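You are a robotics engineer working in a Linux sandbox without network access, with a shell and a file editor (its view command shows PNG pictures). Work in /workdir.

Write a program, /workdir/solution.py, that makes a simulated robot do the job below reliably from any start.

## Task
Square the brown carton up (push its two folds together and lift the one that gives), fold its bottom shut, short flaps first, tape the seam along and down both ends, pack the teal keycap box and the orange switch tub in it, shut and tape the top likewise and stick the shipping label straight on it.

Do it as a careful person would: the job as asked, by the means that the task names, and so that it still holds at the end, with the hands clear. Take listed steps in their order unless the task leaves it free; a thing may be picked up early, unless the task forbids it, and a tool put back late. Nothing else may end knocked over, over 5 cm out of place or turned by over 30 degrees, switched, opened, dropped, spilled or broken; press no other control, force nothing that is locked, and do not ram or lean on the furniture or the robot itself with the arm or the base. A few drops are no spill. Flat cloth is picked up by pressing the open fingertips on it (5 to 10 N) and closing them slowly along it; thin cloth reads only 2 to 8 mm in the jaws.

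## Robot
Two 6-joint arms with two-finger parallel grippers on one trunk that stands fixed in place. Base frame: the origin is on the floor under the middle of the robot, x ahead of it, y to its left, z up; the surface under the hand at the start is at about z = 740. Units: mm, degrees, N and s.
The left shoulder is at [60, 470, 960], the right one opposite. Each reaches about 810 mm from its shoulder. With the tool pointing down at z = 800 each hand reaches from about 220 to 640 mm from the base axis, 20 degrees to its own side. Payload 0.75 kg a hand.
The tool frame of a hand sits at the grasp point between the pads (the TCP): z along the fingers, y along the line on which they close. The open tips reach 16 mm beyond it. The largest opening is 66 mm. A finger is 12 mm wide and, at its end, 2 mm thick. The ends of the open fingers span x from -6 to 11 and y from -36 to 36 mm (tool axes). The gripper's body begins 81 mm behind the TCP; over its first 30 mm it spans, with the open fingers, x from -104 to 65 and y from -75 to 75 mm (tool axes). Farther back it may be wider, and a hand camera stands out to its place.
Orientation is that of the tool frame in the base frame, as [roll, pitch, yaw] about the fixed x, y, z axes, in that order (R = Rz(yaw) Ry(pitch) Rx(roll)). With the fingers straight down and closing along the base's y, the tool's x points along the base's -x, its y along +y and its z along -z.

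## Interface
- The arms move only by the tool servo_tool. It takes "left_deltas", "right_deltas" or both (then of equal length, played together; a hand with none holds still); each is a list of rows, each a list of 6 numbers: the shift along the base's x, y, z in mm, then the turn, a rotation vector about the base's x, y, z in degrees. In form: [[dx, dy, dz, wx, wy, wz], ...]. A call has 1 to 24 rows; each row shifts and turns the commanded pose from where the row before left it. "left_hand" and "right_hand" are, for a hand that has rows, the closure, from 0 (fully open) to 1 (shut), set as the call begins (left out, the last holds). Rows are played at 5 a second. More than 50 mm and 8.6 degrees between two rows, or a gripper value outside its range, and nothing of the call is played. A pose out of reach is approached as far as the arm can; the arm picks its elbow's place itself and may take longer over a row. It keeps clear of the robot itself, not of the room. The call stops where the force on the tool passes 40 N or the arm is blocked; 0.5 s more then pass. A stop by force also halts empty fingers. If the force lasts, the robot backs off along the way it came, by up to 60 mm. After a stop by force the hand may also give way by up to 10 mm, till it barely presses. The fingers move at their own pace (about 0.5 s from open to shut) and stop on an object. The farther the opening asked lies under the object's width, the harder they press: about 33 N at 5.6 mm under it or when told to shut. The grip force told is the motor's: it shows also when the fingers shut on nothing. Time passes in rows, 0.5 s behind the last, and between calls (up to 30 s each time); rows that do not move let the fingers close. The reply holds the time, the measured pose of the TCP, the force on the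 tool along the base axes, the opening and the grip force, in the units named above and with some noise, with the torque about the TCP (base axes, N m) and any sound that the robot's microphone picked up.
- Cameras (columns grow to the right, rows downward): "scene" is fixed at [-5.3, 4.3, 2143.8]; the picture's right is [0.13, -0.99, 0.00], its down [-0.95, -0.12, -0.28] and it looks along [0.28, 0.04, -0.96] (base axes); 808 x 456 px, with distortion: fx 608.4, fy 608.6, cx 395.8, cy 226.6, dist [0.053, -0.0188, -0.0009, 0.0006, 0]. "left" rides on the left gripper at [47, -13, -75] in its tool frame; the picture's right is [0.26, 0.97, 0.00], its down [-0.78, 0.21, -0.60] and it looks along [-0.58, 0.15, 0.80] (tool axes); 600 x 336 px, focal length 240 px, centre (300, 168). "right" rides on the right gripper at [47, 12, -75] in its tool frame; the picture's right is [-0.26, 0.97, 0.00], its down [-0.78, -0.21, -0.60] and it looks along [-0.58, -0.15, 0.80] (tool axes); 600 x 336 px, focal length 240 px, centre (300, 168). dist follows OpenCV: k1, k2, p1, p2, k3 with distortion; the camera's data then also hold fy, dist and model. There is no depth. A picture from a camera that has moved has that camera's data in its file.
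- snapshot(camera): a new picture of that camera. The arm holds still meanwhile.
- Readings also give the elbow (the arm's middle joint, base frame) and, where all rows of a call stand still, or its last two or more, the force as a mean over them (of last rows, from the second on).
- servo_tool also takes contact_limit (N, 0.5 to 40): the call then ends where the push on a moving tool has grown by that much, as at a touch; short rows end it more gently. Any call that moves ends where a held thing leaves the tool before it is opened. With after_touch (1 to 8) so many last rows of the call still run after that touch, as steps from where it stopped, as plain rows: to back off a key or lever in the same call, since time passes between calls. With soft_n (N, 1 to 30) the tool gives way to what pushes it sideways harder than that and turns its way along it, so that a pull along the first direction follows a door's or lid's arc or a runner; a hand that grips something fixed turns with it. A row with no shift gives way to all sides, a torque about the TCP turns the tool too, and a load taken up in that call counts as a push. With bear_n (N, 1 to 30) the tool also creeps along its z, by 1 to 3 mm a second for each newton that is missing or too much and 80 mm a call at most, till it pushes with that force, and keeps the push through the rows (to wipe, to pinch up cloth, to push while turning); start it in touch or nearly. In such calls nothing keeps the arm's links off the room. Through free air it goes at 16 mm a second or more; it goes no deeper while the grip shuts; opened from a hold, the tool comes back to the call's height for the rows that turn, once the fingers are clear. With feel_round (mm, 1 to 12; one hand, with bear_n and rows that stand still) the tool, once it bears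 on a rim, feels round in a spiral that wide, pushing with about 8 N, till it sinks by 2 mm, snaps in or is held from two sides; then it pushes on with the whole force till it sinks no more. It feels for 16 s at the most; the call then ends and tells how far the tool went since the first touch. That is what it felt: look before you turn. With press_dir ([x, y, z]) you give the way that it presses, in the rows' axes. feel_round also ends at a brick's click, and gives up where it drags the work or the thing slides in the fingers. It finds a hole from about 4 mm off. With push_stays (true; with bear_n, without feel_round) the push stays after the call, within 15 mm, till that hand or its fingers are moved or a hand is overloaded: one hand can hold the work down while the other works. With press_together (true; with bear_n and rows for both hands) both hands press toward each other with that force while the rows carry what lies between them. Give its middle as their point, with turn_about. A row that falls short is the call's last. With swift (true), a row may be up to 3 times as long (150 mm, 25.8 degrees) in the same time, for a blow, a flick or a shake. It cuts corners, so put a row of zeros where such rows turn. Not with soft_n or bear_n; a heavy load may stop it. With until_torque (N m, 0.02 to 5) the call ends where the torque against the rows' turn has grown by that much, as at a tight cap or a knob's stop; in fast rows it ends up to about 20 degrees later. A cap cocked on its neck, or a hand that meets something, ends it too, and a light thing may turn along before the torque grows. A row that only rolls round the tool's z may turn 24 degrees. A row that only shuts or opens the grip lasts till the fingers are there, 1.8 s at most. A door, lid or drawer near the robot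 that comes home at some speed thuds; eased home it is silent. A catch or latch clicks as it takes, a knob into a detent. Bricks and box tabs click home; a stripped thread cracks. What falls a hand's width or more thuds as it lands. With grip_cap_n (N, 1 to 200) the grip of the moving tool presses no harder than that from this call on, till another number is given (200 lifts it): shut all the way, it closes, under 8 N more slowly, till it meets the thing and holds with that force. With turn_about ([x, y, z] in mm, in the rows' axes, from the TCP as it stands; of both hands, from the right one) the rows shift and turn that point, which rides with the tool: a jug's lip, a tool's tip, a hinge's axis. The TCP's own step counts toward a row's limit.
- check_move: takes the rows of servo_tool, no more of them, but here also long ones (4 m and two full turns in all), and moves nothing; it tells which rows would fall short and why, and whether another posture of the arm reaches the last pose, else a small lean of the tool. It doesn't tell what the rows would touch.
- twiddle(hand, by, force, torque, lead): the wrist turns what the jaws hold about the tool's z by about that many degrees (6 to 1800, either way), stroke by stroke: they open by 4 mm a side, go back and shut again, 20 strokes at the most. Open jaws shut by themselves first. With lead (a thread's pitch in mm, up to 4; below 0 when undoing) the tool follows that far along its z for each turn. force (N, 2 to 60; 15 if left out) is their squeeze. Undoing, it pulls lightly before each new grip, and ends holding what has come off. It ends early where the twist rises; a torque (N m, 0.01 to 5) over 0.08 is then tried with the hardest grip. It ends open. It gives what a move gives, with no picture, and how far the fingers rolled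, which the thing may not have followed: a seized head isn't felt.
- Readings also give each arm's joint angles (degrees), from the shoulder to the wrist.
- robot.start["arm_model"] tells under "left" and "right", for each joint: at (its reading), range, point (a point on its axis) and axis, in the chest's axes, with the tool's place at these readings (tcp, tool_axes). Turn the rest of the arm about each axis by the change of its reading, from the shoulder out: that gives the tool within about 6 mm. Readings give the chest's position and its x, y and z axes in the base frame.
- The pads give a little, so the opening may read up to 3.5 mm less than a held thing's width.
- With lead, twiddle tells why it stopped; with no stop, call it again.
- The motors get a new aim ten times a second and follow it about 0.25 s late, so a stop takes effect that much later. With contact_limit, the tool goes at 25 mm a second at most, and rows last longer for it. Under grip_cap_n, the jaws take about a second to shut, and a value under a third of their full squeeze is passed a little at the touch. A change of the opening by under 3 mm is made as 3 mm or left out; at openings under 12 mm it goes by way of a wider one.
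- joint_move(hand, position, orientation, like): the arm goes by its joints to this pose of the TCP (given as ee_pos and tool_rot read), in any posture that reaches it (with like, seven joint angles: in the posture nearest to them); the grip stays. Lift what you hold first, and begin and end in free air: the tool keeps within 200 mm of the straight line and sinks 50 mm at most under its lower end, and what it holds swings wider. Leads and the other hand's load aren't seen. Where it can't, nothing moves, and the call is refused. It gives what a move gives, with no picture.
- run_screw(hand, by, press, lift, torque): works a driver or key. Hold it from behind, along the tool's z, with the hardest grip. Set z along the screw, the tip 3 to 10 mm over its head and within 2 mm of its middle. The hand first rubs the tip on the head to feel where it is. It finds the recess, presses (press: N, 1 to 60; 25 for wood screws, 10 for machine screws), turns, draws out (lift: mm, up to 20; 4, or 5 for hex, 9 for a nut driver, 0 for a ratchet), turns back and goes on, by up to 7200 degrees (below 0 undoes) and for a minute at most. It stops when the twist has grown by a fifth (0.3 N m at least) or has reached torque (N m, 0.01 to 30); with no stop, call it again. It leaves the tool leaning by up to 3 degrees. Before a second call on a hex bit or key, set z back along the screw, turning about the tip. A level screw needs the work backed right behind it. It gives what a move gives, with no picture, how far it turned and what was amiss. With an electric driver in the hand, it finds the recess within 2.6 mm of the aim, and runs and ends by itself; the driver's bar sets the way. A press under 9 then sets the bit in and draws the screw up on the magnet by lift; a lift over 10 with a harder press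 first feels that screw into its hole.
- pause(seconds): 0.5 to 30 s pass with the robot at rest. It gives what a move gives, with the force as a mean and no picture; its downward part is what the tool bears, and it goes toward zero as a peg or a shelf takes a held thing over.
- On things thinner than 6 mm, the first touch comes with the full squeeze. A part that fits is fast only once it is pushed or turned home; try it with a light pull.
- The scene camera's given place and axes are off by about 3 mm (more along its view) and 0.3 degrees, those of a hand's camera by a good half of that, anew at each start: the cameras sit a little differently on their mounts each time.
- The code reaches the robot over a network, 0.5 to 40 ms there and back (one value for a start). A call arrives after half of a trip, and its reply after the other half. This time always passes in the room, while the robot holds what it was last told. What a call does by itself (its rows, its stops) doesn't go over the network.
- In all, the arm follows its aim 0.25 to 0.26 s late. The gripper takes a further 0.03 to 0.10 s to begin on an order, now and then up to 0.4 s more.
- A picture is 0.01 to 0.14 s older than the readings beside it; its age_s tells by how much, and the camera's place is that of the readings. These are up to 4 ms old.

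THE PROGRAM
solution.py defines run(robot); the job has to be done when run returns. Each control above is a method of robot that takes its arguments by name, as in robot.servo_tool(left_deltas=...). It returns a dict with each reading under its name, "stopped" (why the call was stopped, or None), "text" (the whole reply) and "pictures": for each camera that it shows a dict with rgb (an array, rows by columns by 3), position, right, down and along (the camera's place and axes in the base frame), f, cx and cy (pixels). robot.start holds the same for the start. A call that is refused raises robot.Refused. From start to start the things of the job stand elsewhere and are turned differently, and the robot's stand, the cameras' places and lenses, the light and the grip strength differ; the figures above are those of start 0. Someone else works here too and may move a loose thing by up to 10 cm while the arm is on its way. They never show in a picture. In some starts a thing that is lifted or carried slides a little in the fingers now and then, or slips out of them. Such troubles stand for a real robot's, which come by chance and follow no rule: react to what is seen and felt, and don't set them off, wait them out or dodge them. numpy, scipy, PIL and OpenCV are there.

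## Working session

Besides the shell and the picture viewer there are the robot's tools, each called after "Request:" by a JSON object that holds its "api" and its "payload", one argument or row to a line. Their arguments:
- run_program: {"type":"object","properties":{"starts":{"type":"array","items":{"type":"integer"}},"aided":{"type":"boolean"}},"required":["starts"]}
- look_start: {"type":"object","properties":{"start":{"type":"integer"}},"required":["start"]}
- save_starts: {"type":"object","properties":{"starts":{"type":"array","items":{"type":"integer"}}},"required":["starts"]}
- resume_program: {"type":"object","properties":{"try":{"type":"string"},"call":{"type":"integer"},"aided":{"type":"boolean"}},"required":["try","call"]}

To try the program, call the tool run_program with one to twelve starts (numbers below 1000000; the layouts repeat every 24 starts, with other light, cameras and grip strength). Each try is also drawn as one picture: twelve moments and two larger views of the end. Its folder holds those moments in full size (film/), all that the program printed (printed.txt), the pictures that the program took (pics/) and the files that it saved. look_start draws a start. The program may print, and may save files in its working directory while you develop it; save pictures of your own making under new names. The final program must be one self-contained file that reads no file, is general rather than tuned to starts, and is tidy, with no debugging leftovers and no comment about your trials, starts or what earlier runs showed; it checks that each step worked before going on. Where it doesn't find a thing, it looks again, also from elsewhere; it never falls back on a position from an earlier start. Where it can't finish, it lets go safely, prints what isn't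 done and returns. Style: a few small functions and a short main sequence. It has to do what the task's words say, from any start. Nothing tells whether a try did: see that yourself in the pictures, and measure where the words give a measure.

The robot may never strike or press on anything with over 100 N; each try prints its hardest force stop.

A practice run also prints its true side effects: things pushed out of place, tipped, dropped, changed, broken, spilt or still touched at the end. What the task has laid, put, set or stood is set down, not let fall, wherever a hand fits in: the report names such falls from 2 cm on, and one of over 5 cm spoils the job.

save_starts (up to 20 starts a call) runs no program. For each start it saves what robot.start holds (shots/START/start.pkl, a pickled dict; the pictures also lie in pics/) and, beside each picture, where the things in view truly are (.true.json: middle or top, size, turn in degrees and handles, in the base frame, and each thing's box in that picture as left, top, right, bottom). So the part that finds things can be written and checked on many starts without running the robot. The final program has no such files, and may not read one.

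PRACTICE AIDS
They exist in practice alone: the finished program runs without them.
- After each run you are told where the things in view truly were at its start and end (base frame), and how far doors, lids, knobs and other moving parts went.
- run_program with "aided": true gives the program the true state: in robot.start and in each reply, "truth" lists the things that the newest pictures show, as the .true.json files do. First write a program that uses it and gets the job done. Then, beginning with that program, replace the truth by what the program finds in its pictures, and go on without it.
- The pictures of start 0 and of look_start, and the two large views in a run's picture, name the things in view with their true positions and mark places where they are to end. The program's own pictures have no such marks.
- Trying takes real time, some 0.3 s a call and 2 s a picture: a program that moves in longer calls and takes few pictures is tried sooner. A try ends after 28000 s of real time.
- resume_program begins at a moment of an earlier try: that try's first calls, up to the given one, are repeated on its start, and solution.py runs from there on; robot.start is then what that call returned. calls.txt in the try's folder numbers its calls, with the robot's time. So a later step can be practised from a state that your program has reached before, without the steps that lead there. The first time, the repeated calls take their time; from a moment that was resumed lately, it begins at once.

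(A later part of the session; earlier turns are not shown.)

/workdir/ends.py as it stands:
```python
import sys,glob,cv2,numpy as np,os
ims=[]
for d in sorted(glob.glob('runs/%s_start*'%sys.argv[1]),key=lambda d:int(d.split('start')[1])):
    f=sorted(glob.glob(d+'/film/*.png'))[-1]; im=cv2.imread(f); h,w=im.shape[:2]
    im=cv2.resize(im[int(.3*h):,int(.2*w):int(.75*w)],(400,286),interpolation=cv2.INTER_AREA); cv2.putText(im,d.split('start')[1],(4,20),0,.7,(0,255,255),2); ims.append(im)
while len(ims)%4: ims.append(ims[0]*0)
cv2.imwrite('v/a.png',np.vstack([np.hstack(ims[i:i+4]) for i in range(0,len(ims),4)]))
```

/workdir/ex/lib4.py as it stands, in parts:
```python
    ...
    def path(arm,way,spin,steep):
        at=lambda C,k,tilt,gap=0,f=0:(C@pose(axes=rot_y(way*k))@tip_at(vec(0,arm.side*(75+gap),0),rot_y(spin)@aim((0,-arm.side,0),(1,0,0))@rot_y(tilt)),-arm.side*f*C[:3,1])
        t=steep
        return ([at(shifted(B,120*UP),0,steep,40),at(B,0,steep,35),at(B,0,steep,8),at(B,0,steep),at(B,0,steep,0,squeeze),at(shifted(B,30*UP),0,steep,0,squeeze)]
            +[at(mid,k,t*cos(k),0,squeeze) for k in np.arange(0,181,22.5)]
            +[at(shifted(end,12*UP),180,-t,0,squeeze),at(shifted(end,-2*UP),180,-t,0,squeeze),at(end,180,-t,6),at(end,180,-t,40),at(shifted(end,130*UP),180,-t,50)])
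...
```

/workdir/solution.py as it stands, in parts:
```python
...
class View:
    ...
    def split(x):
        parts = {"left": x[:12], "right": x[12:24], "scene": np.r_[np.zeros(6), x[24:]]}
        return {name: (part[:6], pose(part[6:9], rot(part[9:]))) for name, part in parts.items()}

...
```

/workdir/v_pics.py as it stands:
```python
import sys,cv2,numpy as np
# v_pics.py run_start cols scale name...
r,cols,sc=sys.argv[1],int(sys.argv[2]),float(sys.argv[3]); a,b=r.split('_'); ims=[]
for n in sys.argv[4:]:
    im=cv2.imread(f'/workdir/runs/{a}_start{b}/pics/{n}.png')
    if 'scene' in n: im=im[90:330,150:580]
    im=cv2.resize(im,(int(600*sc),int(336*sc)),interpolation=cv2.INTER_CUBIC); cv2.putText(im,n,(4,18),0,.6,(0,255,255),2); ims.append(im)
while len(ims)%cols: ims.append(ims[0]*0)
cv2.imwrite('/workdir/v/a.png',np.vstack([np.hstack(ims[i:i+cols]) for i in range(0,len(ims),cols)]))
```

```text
truly, at the start (base frame, mm): teal keycap box middle [319.0, -69.0, 756.0], turned -81.0 degrees; brown carton inside top [390.0, 281.0, 818.0], turned -114.0 degrees; orange switch tub middle [424.0, -153.0, 771.0], turned -77.0 degrees; shipping label middle [599.0, 20.0, 815.0], turned -110.0 degrees; brown carton right wall middle [353.0, 100.0, 744.0], turned to 2.0 degrees (shut 90.0, open 0.0); brown carton back wall middle [366.0, 128.0, 751.0], turned to 178.0 degrees (shut 90.0, open 0.0); brown carton back top flap middle [442.0, 94.0, 751.0], turned to 0.0 degrees (shut 90.0, open 0.0); brown carton left wall middle [438.0, 293.0, 748.0], turned to 2.0 degrees (shut 90.0, open 0.0); brown carton left bottom flap middle [365.0, 325.0, 748.0], turned to 0.0 degrees (shut 90.0, open 0.0); brown carton right bottom flap middle [280.0, 133.0, 744.0], turned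 to -0.0 degrees (shut 90.0, open 0.0); brown carton front bottom flap middle [350.0, 299.0, 742.0], turned to 0.0 degrees (shut 90.0, open 0.0); brown carton left top flap middle [512.0, 260.0, 748.0], turned to 0.0 degrees (shut 90.0, open 0.0); brown carton back bottom flap middle [289.0, 162.0, 751.0], turned to 0.0 degrees (shut 90.0, open 0.0); blue tape gun middle [448.0, 527.0, 769.0], turned 15.0 degrees; brown carton front top flap middle [503.0, 231.0, 742.0], turned to 0.0 degrees (shut 90.0, open 0.0); label feeder middle [630.0, 9.0, 777.0], turned -110.0 degrees
truly, at the end (base frame, mm): brown carton middle [327.0, 124.0, 787.0], turned 42.0 degrees; shipping label middle [392.0, 45.0, 835.0], turned -46.0 degrees; sticker roll middle [366.0, -500.0, 752.0], turned 90.0 degrees; blue tape gun middle [457.0, 531.0, 769.0], turned 17.0 degrees; brown carton front top flap middle [352.0, 95.0, 833.0], turned to 90.1 degrees (shut 90.0, open 0.0); teal t-shirt middle [550.0, -754.0, 742.0], its own corners (two of the hem, then the upper outer ends) [[281.0, -586.0, 742.0], [301.0, -950.0, 743.0], [692.0, -1022.0, 743.0], [663.0, -474.0, 743.0]], the middle of its top edge [774.0, -743.0, 742.0], 100% lying open; brown carton right top flap middle [431.0, 113.0, 829.0], turned to 89.8 degrees (shut 90.0, open 0.0); brown carton right wall middle [459.0, 139.0, 787.0], turned to 88.6 degrees (shut 90.0, open 0.0)
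truly, parts that move: brown carton right wall turns from 90 (shut) to 0 (open) degrees: 2 at the start, 2 to 91.4 on the way, 88.6 at the end; brown carton back wall turns from 90 (shut) to 0 (open) degrees: 178 at the start, 88.6 to 178 on the way, 91.4 at the end; brown carton back top flap turns from 90 (shut) to 0 (open) degrees: 0 at the start, -74.8 to 90.3 on the way, 90.1 at the end; brown carton left wall turns from 90 (shut) to 0 (open) degrees: 2 at the start, 2 to 91.4 on the way, 88.6 at the end; brown carton left bottom flap turns from 90 (shut) to 0 (open) degrees: 0 at the start, 0 to 107.4 on the way, 89.7 at the end; brown carton right bottom flap turns from 90 (shut) to 0 (open) degrees: -0 at the start, -0 to 103.3 on the way, 89.7 at the end; brown carton front bottom flap turns from 90 (shut) to 0 (open) degrees: 0 at the start, -6.5 to 90.3 on the way, 90 at the end; brown carton left top flap turns from 90 (shut) to 0 (open) degrees: 0 at the start, 0 to 104 on the way, 89.8 at the end
a move fell short: stopped in row 8 (right hand): the held thing left the tool: trying again
a move fell short: stopped in row 13 (left hand): the held thing left the tool: trying again

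start 148: the program ran to its end; ended at 1189 s after 767 calls; force stops 0; side effects: none; picture: runs/116_start148/film.png
truly, at the start (base frame, mm): teal keycap box middle [411.0, -232.0, 756.0], turned -144.0 degrees; brown carton inside top [414.0, 258.0, 818.0], turned -54.0 degrees; orange switch tub middle [457.0, -50.0, 771.0], turned 177.0 degrees; shipping label middle [634.0, -122.0, 815.0], turned -101.0 degrees; brown carton left bottom flap middle [363.0, 259.0, 748.0], turned to 0.0 degrees (shut 90.0, open 0.0); brown carton front bottom flap middle [378.0, 232.0, 742.0], turned to 0.0 degrees (shut 90.0, open 0.0); brown carton left wall middle [428.0, 306.0, 748.0], turned to 2.0 degrees (shut 90.0, open 0.0); brown carton back bottom flap middle [466.0, 111.0, 751.0], turned to 0.0 degrees (shut 90.0, open 0.0); brown carton back wall middle [534.0, 160.0, 751.0], turned to 178.0 degrees (shut 90.0, open 0.0); brown carton left top flap middle [493.0, 353.0, 748.0], turned to 0.0 degrees (shut 90.0, open 0.0); brown carton front top flap middle [513.0, 331.0, 742.0], turned to 0.0 degrees (shut 90.0, open 0.0); brown carton back top flap middle [602.0, 209.0, 751.0], turned to 0.0 degrees (shut 90.0, open 0.0); blue tape gun middle [504.0, 537.0, 769.0], turned 11.0 degrees
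truly, at the end (base frame, mm): brown carton middle [339.0, 134.0, 787.0], turned 42.0 degrees; shipping label middle [371.0, 92.0, 835.0], turned -47.0 degrees; sticker roll middle [416.0, -500.0, 752.0], turned 90.0 degrees; blue tape gun middle [505.0, 538.0, 769.0], turned 15.0 degrees; brown carton front top flap middle [365.0, 106.0, 833.0], turned to 90.2 degrees (shut 90.0, open 0.0); brown carton right top flap middle [443.0, 124.0, 829.0], turned to 89.9 degrees (shut 90.0, open 0.0); brown carton right wall middle [471.0, 150.0, 787.0], turned to 88.6 degrees (shut 90.0, open 0.0)
truly, parts that move: brown carton left bottom flap turns from 90 (shut) to 0 (open) degrees: 0 at the start, 0 to 111.4 on the way, 89.7 at the end; brown carton front bottom flap turns from 90 (shut) to 0 (open) degrees: 0 at the start, -5.9 to 90.3 on the way, 90 at the end; brown carton left wall turns from 90 (shut) to 0 (open) degrees: 2 at the start, 2 to 92 on the way, 88.6 at the end; brown carton back bottom flap turns from 90 (shut) to 0 (open) degrees: 0 at the start, -0.6 to 90.3 on the way, 90 at the end; brown carton back wall turns from 90 (shut) to 0 (open) degrees: 178 at the start, 88 to 178 on the way, 91.4 at the end; brown carton left top flap turns from 90 (shut) to 0 (open) degrees: 0 at the start, 0 to 107.1 on the way, 89.9 at the end; brown carton front top flap turns from 90 (shut) to 0 (open) degrees: 0 at the start, -80.1 to 90.3 on the way, 90.2 at the end; brown carton back top flap turns from 90 (shut) to 0 (open) degrees: 0 at the start, -79.5 to 90.3 on the way, 90.1 at the end

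start 149: the program ran to its end; ended at 1256 s after 780 calls; force stops 0; side effects: none; picture: runs/116_start149/film.png
truly, at the start (base frame, mm): teal keycap box middle [340.0, -69.0, 756.0], turned 139.0 degrees; brown carton inside top [442.0, 386.0, 818.0], turned -120.0 degrees; orange switch tub middle [363.0, 65.0, 771.0], turned 155.0 degrees; shipping label middle [546.0, 20.0, 815.0], turned -103.0 degrees; brown carton right top flap middle [454.0, 171.0, 744.0], turned to -0.0 degrees (shut 90.0, open 0.0); label feeder middle [578.0, 13.0, 777.0], turned -103.0 degrees; brown carton right wall middle [385.0, 211.0, 744.0], turned to 2.0 degrees (shut 90.0, open 0.0); brown carton back top flap middle [472.0, 195.0, 751.0], turned to 0.0 degrees (shut 90.0, open 0.0); brown carton back wall middle [400.0, 237.0, 751.0], turned to 178.0 degrees (shut 90.0, open 0.0); brown carton right bottom flap middle [316.0, 252.0, 744.0], turned to -0.0 degrees (shut 90.0, open 0.0); brown carton left bottom flap middle [422.0, 433.0, 748.0], turned to 0.0 degrees (shut 90.0, open 0.0); brown carton front bottom flap middle [404.0, 409.0, 742.0], turned to 0.0 degrees (shut 90.0, open 0.0); brown carton back bottom flap middle [328.0, 280.0, 751.0], turned to 0.0 degrees (shut 90.0, open 0.0); brown carton left wall middle [491.0, 392.0, 748.0], turned to 2.0 degrees (shut 90.0, open 0.0); blue tape gun middle [438.0, 599.0, 769.0], turned 14.0 degrees; brown carton left top flap middle [560.0, 352.0, 748.0], turned to 0.0 degrees (shut 90.0, open 0.0)
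truly, at the end (base frame, mm): brown carton middle [308.0, 124.0, 787.0], turned 48.0 degrees; shipping label middle [382.0, 52.0, 835.0], turned -41.0 degrees; teal t-shirt middle [500.0, -654.0, 742.0], its own corners (two of the hem, then the upper outer ends) [[231.0, -486.0, 742.0], [251.0, -850.0, 743.0], [642.0, -922.0, 743.0], [613.0, -374.0, 743.0]], the middle of its top edge [724.0, -643.0, 742.0], 100% lying open; blue tape gun middle [446.0, 594.0, 769.0], turned 4.0 degrees; brown carton right top flap middle [413.0, 124.0, 829.0], turned to 89.9 degrees (shut 90.0, open 0.0); brown carton front top flap middle [337.0, 98.0, 833.0], turned to 90.2 degrees (shut 90.0, open 0.0); badge tub middle [296.0, -905.0, 760.0], turned -90.0 degrees; brown carton right wall middle [438.0, 153.0, 787.0], turned to 88.7 degrees (shut 90.0, open 0.0)
truly, parts that move: brown carton right top flap turns from 90 (shut) to 0 (open) degrees: -0 at the start, -0.1 to 103.7 on the way, 89.9 at the end; brown carton right wall turns from 90 (shut) to 0 (open) degrees: 2 at the start, 2 to 91.2 on the way, 88.7 at the end; brown carton back top flap turns from 90 (shut) to 0 (open) degrees: 0 at the start, -80.1 to 90.3 on the way, 90.2 at the end; brown carton back wall turns from 90 (shut) to 0 (open) degrees: 178 at the start, 88.8 to 178 on the way, 91.3 at the end; brown carton right bottom flap turns from 90 (shut) to 0 (open) degrees: -0 at the start, -0 to 106.9 on the way, 89.7 at the end; brown carton left bottom flap turns from 90 (shut) to 0 (open) degrees: 0 at the start, 0 to 110.1 on the way, 89.7 at the end; brown carton front bottom flap turns from 90 (shut) to 0 (open) degrees: 0 at the start, -5.2 to 90.3 on the way, 90 at the end; brown carton back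 bottom flap turns from 90 (shut) to 0 (open) degrees: 0 at the start, -0.6 to 90.3 on the way, 90 at the end

start 150: the program ran to its end; ended at 1256 s after 778 calls; force stops 0; side effects: none; picture: runs/116_start150/film.png
truly, at the start (base frame, mm): teal keycap box middle [399.0, -127.0, 756.0], turned -76.0 degrees; brown carton inside top [302.0, 359.0, 818.0], turned -73.0 degrees; orange switch tub middle [393.0, 6.0, 771.0], turned -75.0 degrees; shipping label middle [556.0, 65.0, 815.0], turned -102.0 degrees; brown carton back bottom flap middle [304.0, 203.0, 751.0], turned to 0.0 degrees (shut 90.0, open 0.0); brown carton back wall middle [384.0, 228.0, 751.0], turned to 178.0 degrees (shut 90.0, open 0.0); brown carton left wall middle [330.0, 399.0, 748.0], turned to 2.0 degrees (shut 90.0, open 0.0); brown carton left top flap middle [407.0, 423.0, 748.0], turned to 0.0 degrees (shut 90.0, open 0.0); brown carton front top flap middle [419.0, 396.0, 742.0], turned to 0.0 degrees (shut 90.0, open 0.0); brown carton left bottom flap middle [254.0, 376.0, 748.0], turned to 0.0 degrees (shut 90.0, open 0.0); brown carton front bottom flap middle [259.0, 346.0, 742.0], turned to 0.0 degrees (shut 90.0, open 0.0); blue tape gun middle [419.0, 613.0, 769.0], turned 11.0 degrees; brown carton back top flap middle [464.0, 253.0, 751.0], turned to 0.0 degrees (shut 90.0, open 0.0); label feeder middle [589.0, 58.0, 777.0], turned -102.0 degrees
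truly, at the end (base frame, mm): brown carton middle [294.0, 180.0, 787.0], turned 40.0 degrees; shipping label middle [357.0, 99.0, 835.0], turned -49.0 degrees; sticker roll middle [316.0, -400.0, 752.0], turned 90.0 degrees; teal t-shirt middle [500.0, -655.0, 742.0], its own corners (two of the hem, then the upper outer ends) [[231.0, -486.0, 742.0], [250.0, -850.0, 743.0], [641.0, -922.0, 743.0], [612.0, -374.0, 743.0]], the middle of its top edge [724.0, -643.0, 742.0], 100% lying open; blue tape gun middle [426.0, 619.0, 769.0], turned 10.0 degrees; brown carton right top flap middle [397.0, 167.0, 829.0], turned to 89.9 degrees (shut 90.0, open 0.0); brown carton front top flap middle [318.0, 151.0, 833.0], turned to 90.2 degrees (shut 90.0, open 0.0); brown carton right wall middle [426.0, 192.0, 787.0], turned to 88.7 degrees (shut 90.0, open 0.0); badge tub middle [296.0, -905.0, 760.0], turned -90.0 degrees; brown carton back top flap middle [371.0, 94.0, 833.0], turned to 90.2 degrees (shut 90.0, open 0.0); brown carton left top flap middle [292.0, 79.0, 829.0], turned to 89.9 degrees (shut 90.0, open 0.0)
truly, parts that move: brown carton back bottom flap turns from 90 (shut) to 0 (open) degrees: 0 at the start, -0.7 to 90.3 on the way, 90 at the end; brown carton back wall turns from 90 (shut) to 0 (open) degrees: 178 at the start, 88.1 to 178 on the way, 91.3 at the end; brown carton left wall turns from 90 (shut) to 0 (open) degrees: 2 at the start, 2 to 92 on the way, 88.7 at the end; brown carton left top flap turns from 90 (shut) to 0 (open) degrees: 0 at the start, 0 to 108.7 on the way, 89.9 at the end; brown carton front top flap turns from 90 (shut) to 0 (open) degrees: 0 at the start, -81.2 to 90.3 on the way, 90.2 at the end; brown carton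 left bottom flap turns from 90 (shut) to 0 (open) degrees: 0 at the start, 0 to 110 on the way, 89.7 at the end; brown carton front bottom flap turns from 90 (shut) to 0 (open) degrees: 0 at the start, -3.8 to 90.3 on the way, 89.9 at the end; brown carton back top flap turns from 90 (shut) to 0 (open) degrees: 0 at the start, -78.8 to 90.3 on the way, 90.2 at the end

start 151: the program ran to its end; ended at 1172 s after 747 calls; force stops 0; side effects: none; picture: runs/116_start151/film.png
truly, at the start (base frame, mm): teal keycap box middle [325.0, -173.0, 756.0], turned 81.0 degrees; brown carton inside top [406.0, 270.0, 818.0], turned -90.0 degrees; orange switch tub middle [390.0, -36.0, 771.0], turned -117.0 degrees; shipping label middle [554.0, -105.0, 815.0], turned -90.0 degrees; brown carton right bottom flap middle [366.0, 90.0, 744.0], turned to -0.0 degrees (shut 90.0, open 0.0); brown carton left bottom flap middle [366.0, 300.0, 748.0], turned to 0.0 degrees (shut 90.0, open 0.0); brown carton back bottom flap middle [362.0, 120.0, 751.0], turned to 0.0 degrees (shut 90.0, open 0.0); brown carton front bottom flap middle [362.0, 270.0, 742.0], turned to 0.0 degrees (shut 90.0, open 0.0); brown carton right wall middle [446.0, 90.0, 744.0], turned to 2.0 degrees (shut 90.0, open 0.0); brown carton left wall middle [446.0, 300.0, 748.0], turned to 2.0 degrees (shut 90.0, open 0.0); brown carton back wall middle [446.0, 120.0, 751.0], turned to 178.0 degrees (shut 90.0, open 0.0); label feeder middle [587.0, -105.0, 777.0], turned -90.0 degrees; brown carton left top flap middle [526.0, 300.0, 748.0], turned to 0.0 degrees (shut 90.0, open 0.0); brown carton back top flap middle [530.0, 120.0, 751.0], turned to 0.0 degrees (shut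 90.0, open 0.0); brown carton front top flap middle [530.0, 270.0, 742.0], turned to 0.0 degrees (shut 90.0, open 0.0); blue tape gun middle [430.0, 489.0, 769.0], turned 10.0 degrees
truly, at the end (base frame, mm): brown carton middle [321.0, 127.0, 787.0], turned 43.0 degrees; shipping label middle [356.0, 82.0, 835.0], turned -48.0 degrees; sticker roll middle [366.0, -500.0, 752.0], turned 90.0 degrees; blue tape gun middle [435.0, 495.0, 769.0], turned 13.0 degrees; teal t-shirt middle [550.0, -755.0, 742.0], its own corners (two of the hem, then the upper outer ends) [[281.0, -586.0, 742.0], [300.0, -950.0, 743.0], [691.0, -1022.0, 743.0], [662.0, -474.0, 743.0]], the middle of its top edge [774.0, -743.0, 742.0], 100% lying open; brown carton front top flap middle [347.0, 99.0, 833.0], turned to 90.2 degrees (shut 90.0, open 0.0); brown carton right top flap middle [425.0, 117.0, 829.0], turned to 89.9 degrees (shut 90.0, open 0.0); brown carton right wall middle [453.0, 144.0, 787.0], turned to 88.8 degrees (shut 90.0, open 0.0)
truly, parts that move: brown carton right bottom flap turns from 90 (shut) to 0 (open) degrees: -0 at the start, -0 to 101.4 on the way, 89.7 at the end; brown carton left bottom flap turns from 90 (shut) to 0 (open) degrees: 0 at the start, 0 to 109.9 on the way, 89.7 at the end; brown carton back bottom flap turns from 90 (shut) to 0 (open) degrees: 0 at the start, -0.7 to 90.3 on the way, 90 at the end; brown carton front bottom flap turns from 90 (shut) to 0 (open) degrees: 0 at the start, -4.1 to 90.3 on the way, 90 at the end; brown carton right wall turns from 90 (shut) to 0 (open) degrees: 2 at the start, 2 to 91.9 on the way, 88.8 at the end; brown carton left wall turns from 90 (shut) to 0 (open) degrees: 2 at the start, 2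 to 91.9 on the way, 88.8 at the end; brown carton back wall turns from 90 (shut) to 0 (open) degrees: 178 at the start, 88.1 to 178 on the way, 91.2 at the end; brown carton left top flap turns from 90 (shut) to 0 (open) degrees: 0 at the start, 0 to 106.3 on the way, 89.9 at the end

start 152: the program ran to its end; ended at 1316 s after 834 calls; force stops 0; side effects: none; picture: runs/116_start152/film.png
truly, at the start (base frame, mm): brown carton middle [399.0, 152.0, 742.0], turned 14.0 degrees; teal keycap box middle [301.0, -158.0, 756.0], turned 91.0 degrees; brown carton inside top [409.0, 113.0, 818.0], turned 14.0 degrees; orange switch tub middle [465.0, -48.0, 771.0], turned -63.0 degrees; shipping label middle [580.0, -97.0, 815.0], turned -91.0 degrees; brown carton front top flap middle [380.0, 233.0, 742.0], turned to 0.0 degrees (shut 90.0, open 0.0); brown carton left top flap middle [351.0, 222.0, 748.0], turned to 0.0 degrees (shut 90.0, open 0.0); brown carton back top flap middle [525.0, 269.0, 751.0], turned to 0.0 degrees (shut 90.0, open 0.0); brown carton left wall middle [370.0, 145.0, 748.0], turned to 2.0 degrees (shut 90.0, open 0.0); brown carton back wall middle [545.0, 187.0, 751.0], turned to 178.0 degrees (shut 90.0, open 0.0); brown carton left bottom flap middle [389.0, 67.0, 748.0], turned to 0.0 degrees (shut 90.0, open 0.0); brown carton front bottom flap middle [419.0, 70.0, 742.0], turned to 0.0 degrees (shut 90.0, open 0.0); brown carton back bottom flap middle [565.0, 106.0, 751.0], turned to 0.0 degrees (shut 90.0, open 0.0); brown carton right bottom flap middle [593.0, 117.0, 744.0], turned to -0.0 degrees (shut 90.0, open 0.0); label feeder middle [613.0, -97.0, 777.0], turned -91.0 degrees; blue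 tape gun middle [541.0, 525.0, 769.0], turned 27.0 degrees
truly, at the end (base frame, mm): brown carton middle [327.0, 113.0, 787.0], turned 42.0 degrees; shipping label middle [359.0, 74.0, 835.0], turned -48.0 degrees; sticker roll middle [366.0, -450.0, 752.0], turned 90.0 degrees; blue tape gun middle [543.0, 527.0, 769.0], turned 28.0 degrees; teal t-shirt middle [550.0, -705.0, 742.0], its own corners (two of the hem, then the upper outer ends) [[281.0, -536.0, 742.0], [300.0, -900.0, 743.0], [691.0, -972.0, 743.0], [662.0, -424.0, 743.0]], the middle of its top edge [774.0, -693.0, 742.0], 100% lying open; brown carton front top flap middle [352.0, 85.0, 833.0], turned to 90.2 degrees (shut 90.0, open 0.0); brown carton right top flap middle [431.0, 103.0, 829.0], turned to 89.9 degrees (shut 90.0, open 0.0); brown carton right wall middle [459.0, 129.0, 787.0], turned to 88.8 degrees (shut 90.0, open 0.0)
truly, parts that move: brown carton front top flap turns from 90 (shut) to 0 (open) degrees: 0 at the start, -75.2 to 90.3 on the way, 90.2 at the end; brown carton left top flap turns from 90 (shut) to 0 (open) degrees: 0 at the start, 0 to 105.4 on the way, 89.9 at the end; brown carton back top flap turns from 90 (shut) to 0 (open) degrees: 0 at the start, -75.3 to 90.3 on the way, 90.1 at the end; brown carton left wall turns from 90 (shut) to 0 (open) degrees: 2 at the start, 2 to 94.6 on the way, 88.8 at the end; brown carton back wall turns from 90 (shut) to 0 (open) degrees: 178 at the start, 85.4 to 178 on the way, 91.2 at the end; brown carton left bottom flap turns from 90 (shut) to 0 (open) degrees: 0 at the start, 0 to 118.6 on the way, 89.7 at the end; brown carton front bottom flap turns from 90 (shut) to 0 (open) degrees: 0 at the start, -8.9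 to 90.3 on the way, 89.9 at the end; brown carton back bottom flap turns from 90 (shut) to 0 (open) degrees: 0 at the start, -4.1 to 90.3 on the way, 90 at the end
a move fell short: stopped in row 10 (left hand): the held thing left the tool: trying again

start 153: the program ran to its end; ended at 1157 s after 750 calls; force stops 0; side effects: none; picture: runs/116_start153/film.png
truly, at the start (base frame, mm): teal keycap box middle [364.0, -174.0, 756.0], turned 49.0 degrees; brown carton inside top [472.0, 248.0, 818.0], turned -95.0 degrees; orange switch tub middle [513.0, -202.0, 771.0], turned -179.0 degrees; shipping label middle [604.0, -105.0, 815.0], turned -90.0 degrees; brown carton back bottom flap middle [415.0, 103.0, 751.0], turned to 0.0 degrees (shut 90.0, open 0.0); brown carton front bottom flap middle [428.0, 252.0, 742.0], turned to 0.0 degrees (shut 90.0, open 0.0); brown carton left bottom flap middle [434.0, 282.0, 748.0], turned to 0.0 degrees (shut 90.0, open 0.0); sticker roll middle [416.0, -500.0, 752.0], turned 90.0 degrees; brown carton back wall middle [499.0, 96.0, 751.0], turned to 178.0 degrees (shut 90.0, open 0.0); brown carton left wall middle [514.0, 275.0, 748.0], turned to 2.0 degrees (shut 90.0, open 0.0); teal t-shirt middle [600.0, -755.0, 742.0], its own corners (two of the hem, then the upper outer ends) [[331.0, -586.0, 742.0], [350.0, -950.0, 743.0], [741.0, -1022.0, 743.0], [712.0, -474.0, 743.0]], the middle of its top edge [824.0, -743.0, 742.0], 100% lying open; brown carton back top flap middle [583.0, 89.0, 751.0], turned to 0.0 degrees (shut 90.0, open 0.0); brown carton front top flap middle [595.0, 238.0, 742.0], turned to 0.0 degrees (shut 90.0, open 0.0); brown carton left top flap middle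 [593.0, 269.0, 748.0], turned to 0.0 degrees (shut 90.0, open 0.0); badge tub middle [396.0, -1005.0, 760.0], turned -90.0 degrees
truly, at the end (base frame, mm): brown carton middle [344.0, 139.0, 787.0], turned 40.0 degrees; shipping label middle [373.0, 98.0, 835.0], turned -50.0 degrees; sticker roll middle [416.0, -500.0, 752.0], turned 90.0 degrees; blue tape gun middle [489.0, 497.0, 769.0], turned 12.0 degrees; brown carton front top flap middle [369.0, 110.0, 833.0], turned to 90.2 degrees (shut 90.0, open 0.0); brown carton right top flap middle [448.0, 125.0, 829.0], turned to 89.9 degrees (shut 90.0, open 0.0); brown carton right wall middle [476.0, 150.0, 787.0], turned to 88.8 degrees (shut 90.0, open 0.0); teal t-shirt middle [600.0, -755.0, 742.0], its own corners (two of the hem, then the upper outer ends) [[331.0, -586.0, 742.0], [350.0, -950.0, 743.0], [741.0, -1022.0, 743.0], [712.0, -474.0, 743.0]], the middle of its top edge [824.0, -743.0, 742.0], 100% lying open
truly, parts that move: brown carton back bottom flap turns from 90 (shut) to 0 (open) degrees: 0 at the start, -0.8 to 90.3 on the way, 90 at the end; brown carton front bottom flap turns from 90 (shut) to 0 (open) degrees: 0 at the start, -5.9 to 90.3 on the way, 90 at the end; brown carton left bottom flap turns from 90 (shut) to 0 (open) degrees: 0 at the start, 0 to 113.1 on the way, 89.7 at the end; brown carton back wall turns from 90 (shut) to 0 (open) degrees: 178 at the start, 86.3 to 178 on the way, 91.2 at the end; brown carton left wall turns from 90 (shut) to 0 (open) degrees: 2 at the start, 2 to 93.7 on the way, 88.8 at the end; brown carton back top flap turns from 90 (shut) to 0 (open) degrees: 0 at the start, -76.1 to 90.3 on the way, 90.1 at the end; brown carton front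 top flap turns from 90 (shut) to 0 (open) degrees: 0 at the start, -78.4 to 90.3 on the way, 90.2 at the end; brown carton left top flap turns from 90 (shut) to 0 (open) degrees: 0 at the start, 0 to 105.6 on the way, 89.9 at the end

start 154: the program ran to its end; ended at 1285 s after 800 calls; force stops 0; side effects: none; picture: runs/116_start154/film.png
truly, at the start (base frame, mm): brown carton middle [450.0, 317.0, 742.0], turned 8.0 degrees; teal keycap box middle [337.0, -155.0, 756.0], turned -174.0 degrees; brown carton inside top [455.0, 278.0, 818.0], turned 8.0 degrees; orange switch tub middle [354.0, 70.0, 771.0], turned -106.0 degrees; shipping label middle [569.0, 70.0, 815.0], turned -71.0 degrees; brown carton left top flap middle [409.0, 392.0, 748.0], turned to 0.0 degrees (shut 90.0, open 0.0); brown carton front top flap middle [439.0, 400.0, 742.0], turned to 0.1 degrees (shut 90.0, open 0.0); brown carton left wall middle [420.0, 313.0, 748.0], turned to 2.0 degrees (shut 90.0, open 0.0); label feeder middle [600.0, 81.0, 777.0], turned -71.0 degrees; brown carton left bottom flap middle [431.0, 233.0, 748.0], turned to 0.0 degrees (shut 90.0, open 0.0); blue tape gun middle [467.0, 555.0, 769.0], turned 3.0 degrees; brown carton front bottom flap middle [461.0, 234.0, 742.0], turned to 0.0 degrees (shut 90.0, open 0.0); brown carton back top flap middle [587.0, 420.0, 751.0], turned to 0.0 degrees (shut 90.0, open 0.0); brown carton back wall middle [599.0, 337.0, 751.0], turned to 178.0 degrees (shut 90.0, open 0.0); brown carton back bottom flap middle [610.0, 254.0, 751.0], turned to 0.0 degrees (shut 90.0, open 0.0)
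truly, at the end (base frame, mm): brown carton middle [297.0, 144.0, 787.0], turned 44.0 degrees; shipping label middle [365.0, 70.0, 835.0], turned -46.0 degrees; sticker roll middle [366.0, -450.0, 752.0], turned 90.0 degrees; blue tape gun middle [470.0, 552.0, 769.0], turned -4.0 degrees; brown carton right top flap middle [401.0, 138.0, 829.0], turned to 89.9 degrees (shut 90.0, open 0.0); brown carton front top flap middle [323.0, 117.0, 833.0], turned to 90.2 degrees (shut 90.0, open 0.0); teal t-shirt middle [550.0, -704.0, 742.0], its own corners (two of the hem, then the upper outer ends) [[281.0, -536.0, 742.0], [301.0, -900.0, 743.0], [692.0, -972.0, 743.0], [663.0, -424.0, 743.0]], the middle of its top edge [774.0, -693.0, 742.0], 100% lying open; brown carton right wall middle [428.0, 165.0, 787.0], turned to 88.8 degrees (shut 90.0, open 0.0); brown carton back top flap middle [379.0, 64.0, 833.0], turned to 90.2 degrees (shut 90.0, open 0.0)
truly, parts that move: brown carton left top flap turns from 90 (shut) to 0 (open) degrees: 0 at the start, 0 to 105.2 on the way, 89.9 at the end; brown carton front top flap turns from 90 (shut) to 0 (open) degrees: 0.1 at the start, -77.4 to 90.3 on the way, 90.2 at the end; brown carton left wall turns from 90 (shut) to 0 (open) degrees: 2 at the start, 2 to 90.9 on the way, 88.8 at the end; brown carton left bottom flap turns from 90 (shut) to 0 (open) degrees: 0 at the start, 0 to 110.8 on the way, 89.7 at the end; brown carton front bottom flap turns from 90 (shut) to 0 (open) degrees: 0 at the start, -5.1 to 90.3 on the way, 89.9 at the end; brown carton back top flap turns from 90 (shut) to 0 (open) degrees: 0 at the start, -76.9 to 90.3 on the way, 90.2 at the end; brown carton back wall turns from 90 (shut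) to 0 (open) degrees: 178 at the start, 89.2 to 178 on the way, 91.2 at the end; brown carton back bottom flap turns from 90 (shut) to 0 (open) degrees: 0 at the start, -0.9 to 90.3 on the way, 89.9 at the end

start 155: the program ran to its end; ended at 1230 s after 783 calls; force stops 0; side effects: none; picture: runs/116_start155/film.png
truly, at the start (base frame, mm): teal keycap box middle [320.0, -137.0, 756.0], turned -95.0 degrees; brown carton inside top [339.0, 173.0, 818.0], turned -59.0 degrees; orange switch tub middle [428.0, -144.0, 771.0], turned 175.0 degrees; shipping label middle [555.0, -90.0, 815.0], turned -74.0 degrees; brown carton left wall middle [357.0, 219.0, 748.0], turned to 2.0 degrees (shut 90.0, open 0.0); brown carton left bottom flap middle [289.0, 179.0, 748.0], turned to 0.0 degrees (shut 90.0, open 0.0); brown carton front bottom flap middle [301.0, 151.0, 742.0], turned to 0.0 degrees (shut 90.0, open 0.0); brown carton left top flap middle [426.0, 260.0, 748.0], turned to 0.0 degrees (shut 90.0, open 0.0); brown carton front top flap middle [445.0, 236.0, 742.0], turned to 0.0 degrees (shut 90.0, open 0.0); brown carton back wall middle [449.0, 65.0, 751.0], turned to 178.0 degrees (shut 90.0, open 0.0); brown carton back bottom flap middle [377.0, 22.0, 751.0], turned to 0.0 degrees (shut 90.0, open 0.0); brown carton back top flap middle [521.0, 107.0, 751.0], turned to 0.0 degrees (shut 90.0, open 0.0); brown carton right wall middle [465.0, 38.0, 744.0], turned to 2.0 degrees (shut 90.0, open 0.0); brown carton right bottom flap middle [396.0, -2.0, 744.0], turned to -0.0 degrees (shut 90.0, open 0.0); label feeder middle [587.0, -81.0, 777.0], turned -74.0 degrees; blue tape gun middle [443.0, 512.0, 769.0],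 turned 11.0 degrees
truly, at the end (base frame, mm): brown carton middle [322.0, 124.0, 787.0], turned 44.0 degrees; shipping label middle [354.0, 88.0, 835.0], turned -47.0 degrees; sticker roll middle [366.0, -500.0, 752.0], turned 90.0 degrees; blue tape gun middle [447.0, 513.0, 769.0], turned 13.0 degrees; teal t-shirt middle [550.0, -755.0, 742.0], its own corners (two of the hem, then the upper outer ends) [[281.0, -586.0, 742.0], [300.0, -950.0, 743.0], [691.0, -1022.0, 743.0], [662.0, -474.0, 743.0]], the middle of its top edge [774.0, -743.0, 742.0], 100% lying open; brown carton front top flap middle [349.0, 97.0, 833.0], turned to 90.2 degrees (shut 90.0, open 0.0); brown carton right top flap middle [426.0, 118.0, 829.0], turned to 89.9 degrees (shut 90.0, open 0.0); brown carton right wall middle [453.0, 145.0, 787.0], turned to 88.6 degrees (shut 90.0, open 0.0)
truly, parts that move: brown carton left wall turns from 90 (shut) to 0 (open) degrees: 2 at the start, 2 to 92 on the way, 88.6 at the end; brown carton left bottom flap turns from 90 (shut) to 0 (open) degrees: 0 at the start, 0 to 111 on the way, 89.7 at the end; brown carton front bottom flap turns from 90 (shut) to 0 (open) degrees: 0 at the start, -3.5 to 90.3 on the way, 90 at the end; brown carton left top flap turns from 90 (shut) to 0 (open) degrees: 0 at the start, 0 to 105.1 on the way, 89.9 at the end; brown carton front top flap turns from 90 (shut) to 0 (open) degrees: 0 at the start, -79.9 to 90.3 on the way, 90.2 at the end; brown carton back wall turns from 90 (shut) to 0 (open) degrees: 178 at the start, 88 to 178 on the way, 91.4 at the end; brown carton back bottom flap turns from 90 (shut) to 0 (open) degrees: 0 at the start, -0.8 to 90.3 on the way, 90 at the end; brown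 carton back top flap turns from 90 (shut) to 0 (open) degrees: 0 at the start, -75 to 90.3 on the way, 90.1 at the end
```

```bash
cd /workdir && python3 ends.py 116 && cp v/a.png v/ends116.png; for s in 147 152; do echo == $s; cat runs/116_start$s/printed.txt; ls runs/116_start$s/pics | grep png | sort -n | sed 's/.png//;s/_scene/s/;s/_left/l/;s/_right/r/' | tr '\n' ' '; echo; done
```

```text
== 147
a move fell short: stopped in row 8 (right hand): the held thing left the tool: trying again
a move fell short: stopped in row 13 (left hand): the held thing left the tool: trying again
000l 000r 000s 004s 008l 011l 015l 018l 022l 025l 029l 032l 036l 041r 044r 048r 051r 055r 058r 062r 065r 069r 074s 075l 080s 081r 085s 086r 091r 112s 113r 118r 131s 132l 138s 139r 143s 144l 152s 153l 166s 167l 207s 208l 209r 226s 227l 228r 248s 249l 250r 270s 271l 272r 283s 284l 285r 322s 323l 324r 333s 334l 335r 339s 340l 344s 345l 350l 364s 365l 374s 375l 376r 380s 381l 386s 387l 391l 403s 404r 407s 408r 416s 417r 418l 467s 468l 473s 474l 475r 485s 486l 487r 502s 503l 504r 514s 515l 516r 530s 531l 532r 535s 536r 540r 548s 549l 564s 565l 566r 569s 570r 575r 578s 579r 582s 583r 592s 593l 606s 607l 608r 622s 623l 624r 638s 639l 640r 674s 675l 676r 685s 686l 687r 691s 692l 696s 697l 702l 713s 714r 717s 718r 726s 727r 728l 780s 781l 786s 787l 788r 792s 793l 794r 797s 798r 819s 820l 823s 824l 845s 846l 847r 
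== 152
a move fell short: stopped in row 10 (left hand): the held thing left the tool: trying again
000l 000r 000s 004s 008l 011l 015l 018l 022l 025l 029l 032l 036l 041r 044r 048r 051r 055r 058r 062r 065r 069r 074s 075l 079s 080r 084s 085r 089r 106s 107r 110r 131s 132l 146s 147l 160s 161l 172s 173l 184s 185l 227s 228l 229r 243s 244l 245r 265s 266l 267r 287s 288l 289r 299s 300l 301r 338s 339l 340r 349s 350l 351r 355s 356l 361s 362l 366l 380s 381l 390s 391l 392r 396s 397l 402s 403l 405l 416s 417r 420s 421r 428s 429r 430l 481s 482l 487s 488l 489r 499s 500l 501r 516s 517l 518r 528s 529l 530r 544s 545l 546r 549s 550r 553r 556s 557r 559r 567s 568l 577s 578l 579r 582s 583r 588r 596s 597l 611s 612l 613r 627s 628l 629r 643s 644l 645r 681s 682l 683r 692s 693l 694r 698s 699l 704s 705l 710l 721s 722r 725s 726r 734s 735r 736l 786s 787l 792s 793l 794r 798s 799l 800r 803s 804r 822s 823l 826s 827l 847s 848l 849r 
```

View /workdir/v/ends116.png

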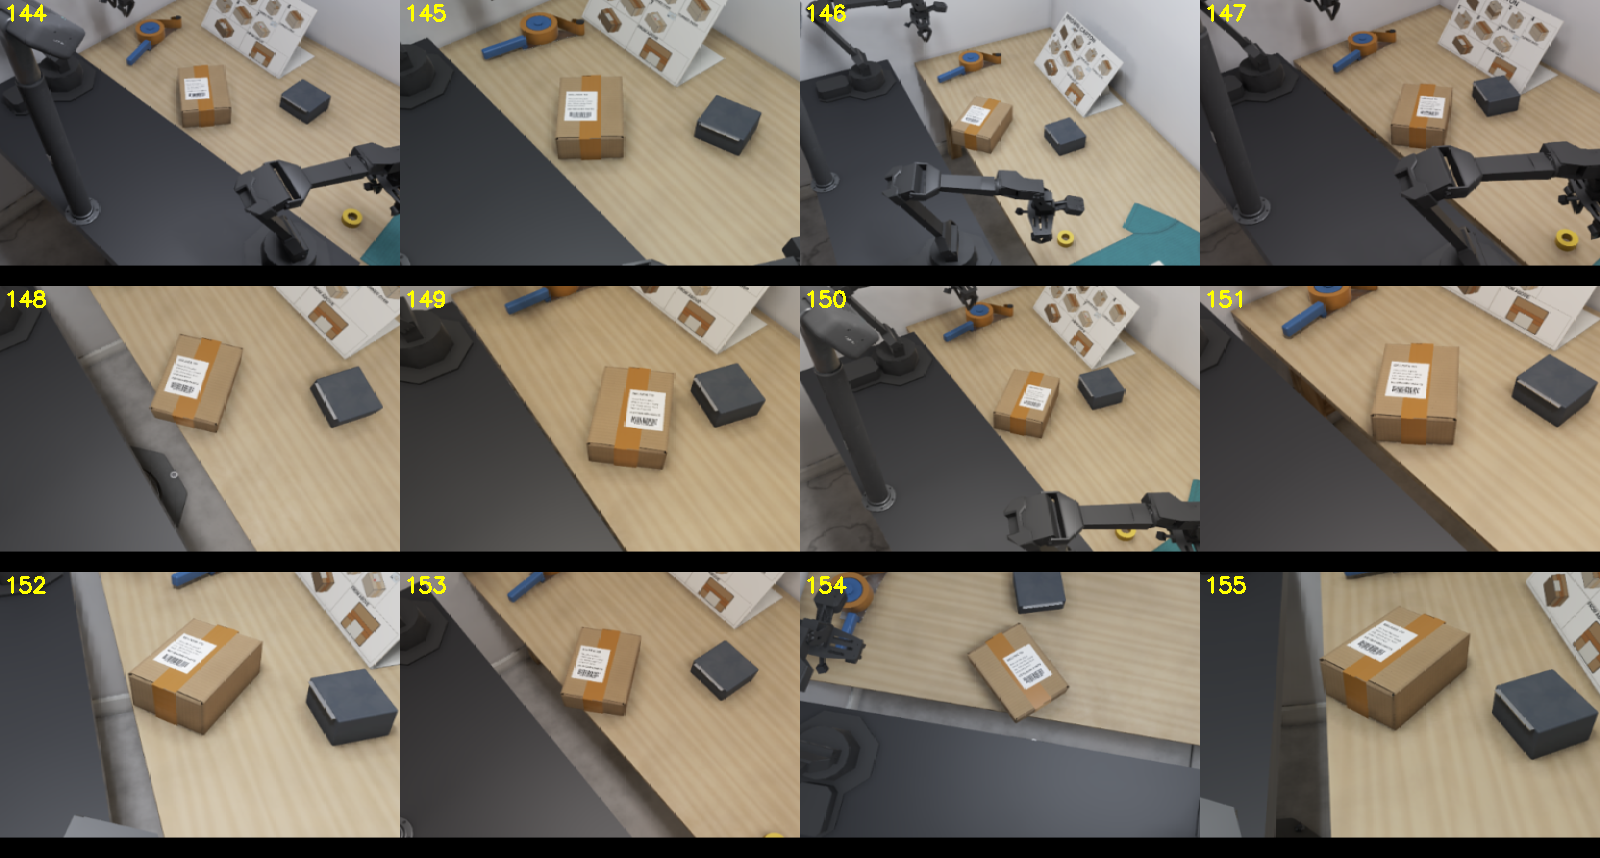

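```bash
cd /workdir && python3 v_pics.py 116_147 4 0.62 086_right 091_right 112_scene 113_right 118_right 131_scene 138_scene 139_right 344_scene 350_left 364_scene 365_left && cp v/a.png v/s147.png && python3 v_pics.py 116_152 4 0.62 361_scene 366_left 380_scene 381_left && python3 -c "
import cv2,numpy as np
cv2.imwrite('v/b.png',np.vstack([cv2.imread('v/s147.png'),cv2.imread('v/a.png')]))"; sed -n 1972,2020p solution.py
```

```text
def gun_can_rise(rig):
    arm = rig.left
    q = arm.joints(np.concatenate(rising_way(rig, gun_grip(arm, rig.places[GUN]))))
    spheres = np.r_[hand_spheres(arm, 50), in_tool(GUN_GRASP, GUN_SHAPE)]
    return arm.room(q).min() > 0 and gaps(arm, q, spheres, surroundings(rig, [GUN])[1:] + rig.carton.blocks()).min() > -5


def tug_gun(rig, name):
    """Draw the stray gun by its handle to where there is room, and lay it the right way up."""
    arm = rig.left
    point, lean, tilt, spin = combinations((0, 1), (0, -18, 18, -32, 32), (0, -20, 20, -40, 40), (0, 180))
    grasps = pose(HANDLES[name][point], rot_x(lean) @ rot_y(180 + tilt) @ rot_z(spin))

    def plan(place):
        drawn = shifted(place, (elbow_room(rig) - apply(place, HANDLES[name][1] + (95, 0, 0))) * (1, 1, 0))
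        choices = np.insert(np.array([place, *(drawn @ RIGHTING[name])]) @ grasps[:, None], 1, place @ grasps @ HOVER, 1)
        around = rig.carton.blocks() + [block(place, *box) for box in THINGS[name].boxes[1:]]
        return best_poses(rig, arm, choices, [around] * 2, 56, [name], cost=np.abs(lean) / 3 + np.abs(tilt) / 10)

    pick, _, *way = approach(rig, arm, name, plan, 56)
    take_hold(rig, arm, name, pick)
    del rig.places[name]
    rig.follow({arm: way}, step=12, turn=4, batch=12, grip_cap_n=10 if name == OVERTURNED else 200)
    withdraw(rig)


def fetch_gun(rig):
    """Lift the gun until it hangs, from wherever it is."""
    for _ in range(4):
        name = seek(rig, GUN)
        if name == GUN and gun_can_rise(rig):
            return raise_gun(rig)
        tug_gun(rig, name)
    raise Failed("the tape gun lies where it cannot be lifted")


def put_gun_back(rig):
    """Lay the tape gun where it was at first. If it has slipped out of the fingers, fetch it."""
    park(rig, rig.right)
    for _ in range(3):
        if len(rig.left.held):
            lower_gun(rig)
        if seek(rig, GUN) == GUN and norm(difference(rig.gun_home, rig.places[GUN]) * (1, 1, 1, 2, 2, 2)) < 40:
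            return
        fetch_gun(rig)
    raise Failed("the tape gun does not go back to its place")


def fit_gun(hand_pose, views):
```

View /workdir/v/b.png

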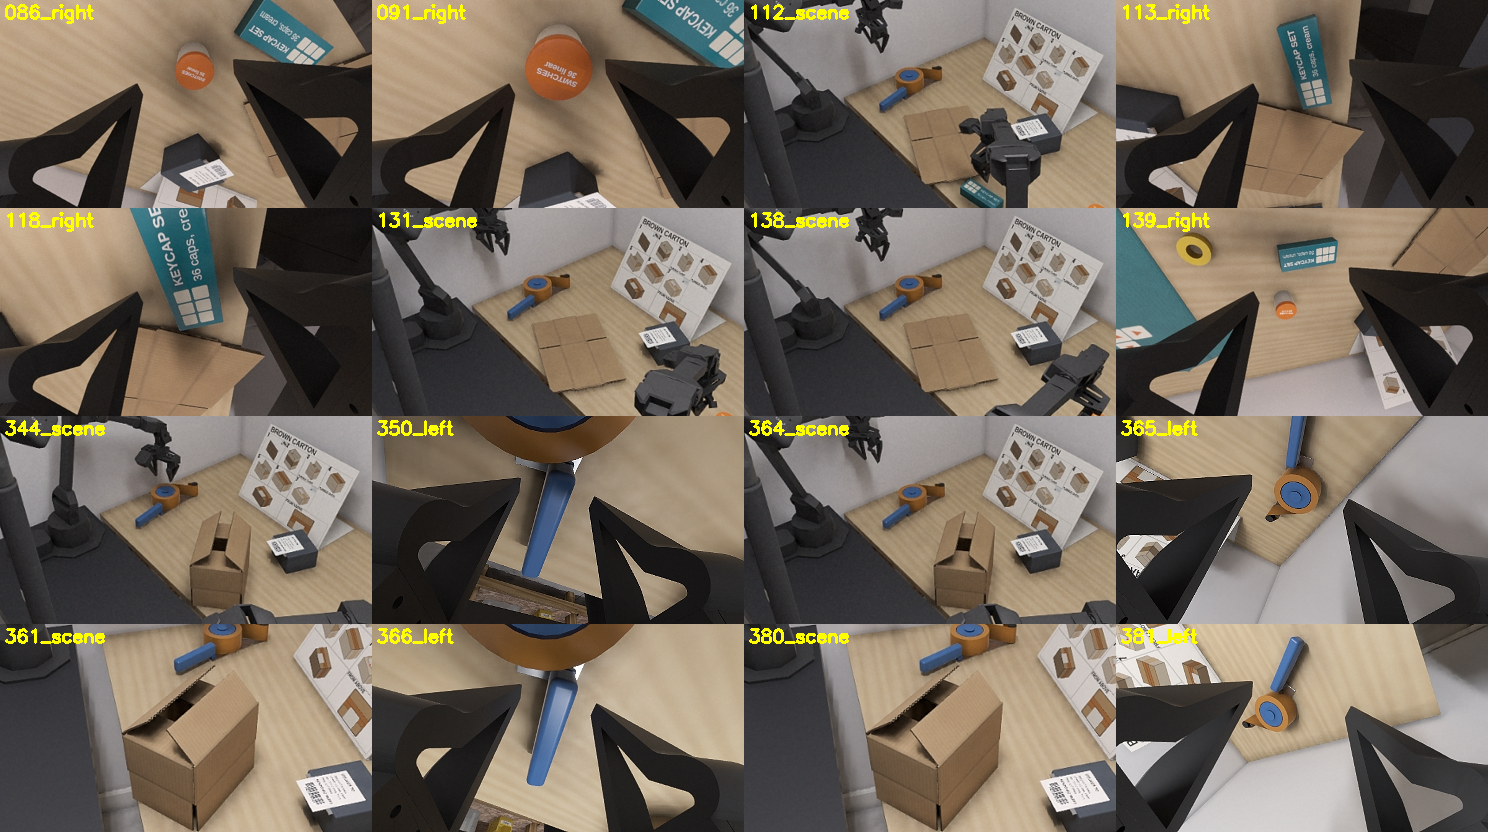

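```bash
cd /workdir && cat > v_chk.py <<'EOF'
import sys,glob,cv2,numpy as np,os
# for each try: both hands' views at the bottom tape check, the view after packing, and the left hand's view at the top tape check
run=sys.argv[1]; rows=[]
for d in sorted(glob.glob('runs/%s_start*'%run),key=lambda d:int(d.split('start')[1])):
    names=sorted((os.path.basename(f)[:-4] for f in glob.glob(d+'/pics/*.png')),key=lambda n:int(n.split('_')[0]))
    num=[int(n.split('_')[0]) for n in names]; kind=''.join(n.split('_')[1][0] for n in names)
    hits=[i for i in range(len(kind)) if kind.startswith('srlslslr',i) and num[i+3]-num[i+2]>30]
    bottom,top=hits[0],hits[-1]
    packed=max(i for i in range(bottom+8,top) if kind.startswith('srrsl',i))+3
    print(d,[names[h+5] for h in hits],names[packed])
    tiles=[]
    for n in (names[bottom+6],names[bottom+7],names[packed+1],names[top+6]):
        im=cv2.imread(f'{d}/pics/{n}.png')[0:240,150:470]; im=cv2.resize(im,(200,150),interpolation=cv2.INTER_AREA); cv2.putText(im,d.split('start')[1]+' '+n,(2,12),0,.4,(0,255,255),1); tiles.append(im)
    rows.append(np.hstack(tiles))
cv2.imwrite('v/a.png',np.hstack([np.vstack(rows[:6]),np.vstack(rows[6:])]))
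EOF
python3 v_chk.py 116; grep -n -i -E "truth|open\(|pickle|imwrite|imread|DEV|start [0-9]|trial|debug" solution.py; grep -n "print(" solution.py; sed -n 1,25p solution.py; cmp solution.py runs/116_start155/solution.py && echo same
```

```text
runs/116_start144 ['419_scene', '723_scene'] 527_scene
runs/116_start145 ['410_scene', '716_scene'] 516_scene
runs/116_start146 ['490_scene', '815_scene'] 616_scene
runs/116_start147 ['473_scene', '786_scene'] 548_scene
runs/116_start148 ['431_scene', '733_scene'] 541_scene
runs/116_start149 ['433_scene', '735_scene'] 543_scene
runs/116_start150 ['422_scene', '726_scene'] 533_scene
runs/116_start151 ['404_scene', '705_scene'] 513_scene
runs/116_start152 ['487_scene', '792_scene'] 596_scene
runs/116_start153 ['399_scene', '706_scene'] 508_scene
runs/116_start154 ['443_scene', '762_scene'] 550_scene
runs/116_start155 ['441_scene', '744_scene'] 547_scene
1514:def wedge_open(rig, wall):
1531:    wedge_open(rig, wall)
1129:            print(f"{trouble}: trying again")
2442:        print("Not done as asked: the label sits askew.")
2479:            print(f"Stopped because {trouble}. Not done: {', '.join(name for _, name in STEPS[number:])}.")
"""Square a carton up, shut and tape its bottom, pack it, shut and tape its top and label it.

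Lengths are in mm, angles in degrees and forces in N. A pose is a 4 x 4 matrix in the base frame; most of the
geometry also takes stacks of them.
"""
import collections
import contextlib
import itertools

import cv2
import numpy as np
from scipy.optimize import least_squares
from scipy.spatial.transform import Rotation

TABLE = 740.0
UP = np.array([0.0, 0.0, 1.0])


class Failed(Exception):
    """A step did not work."""


# ---------------------------------------------------------------- geometry

def vec(*values):
same
```

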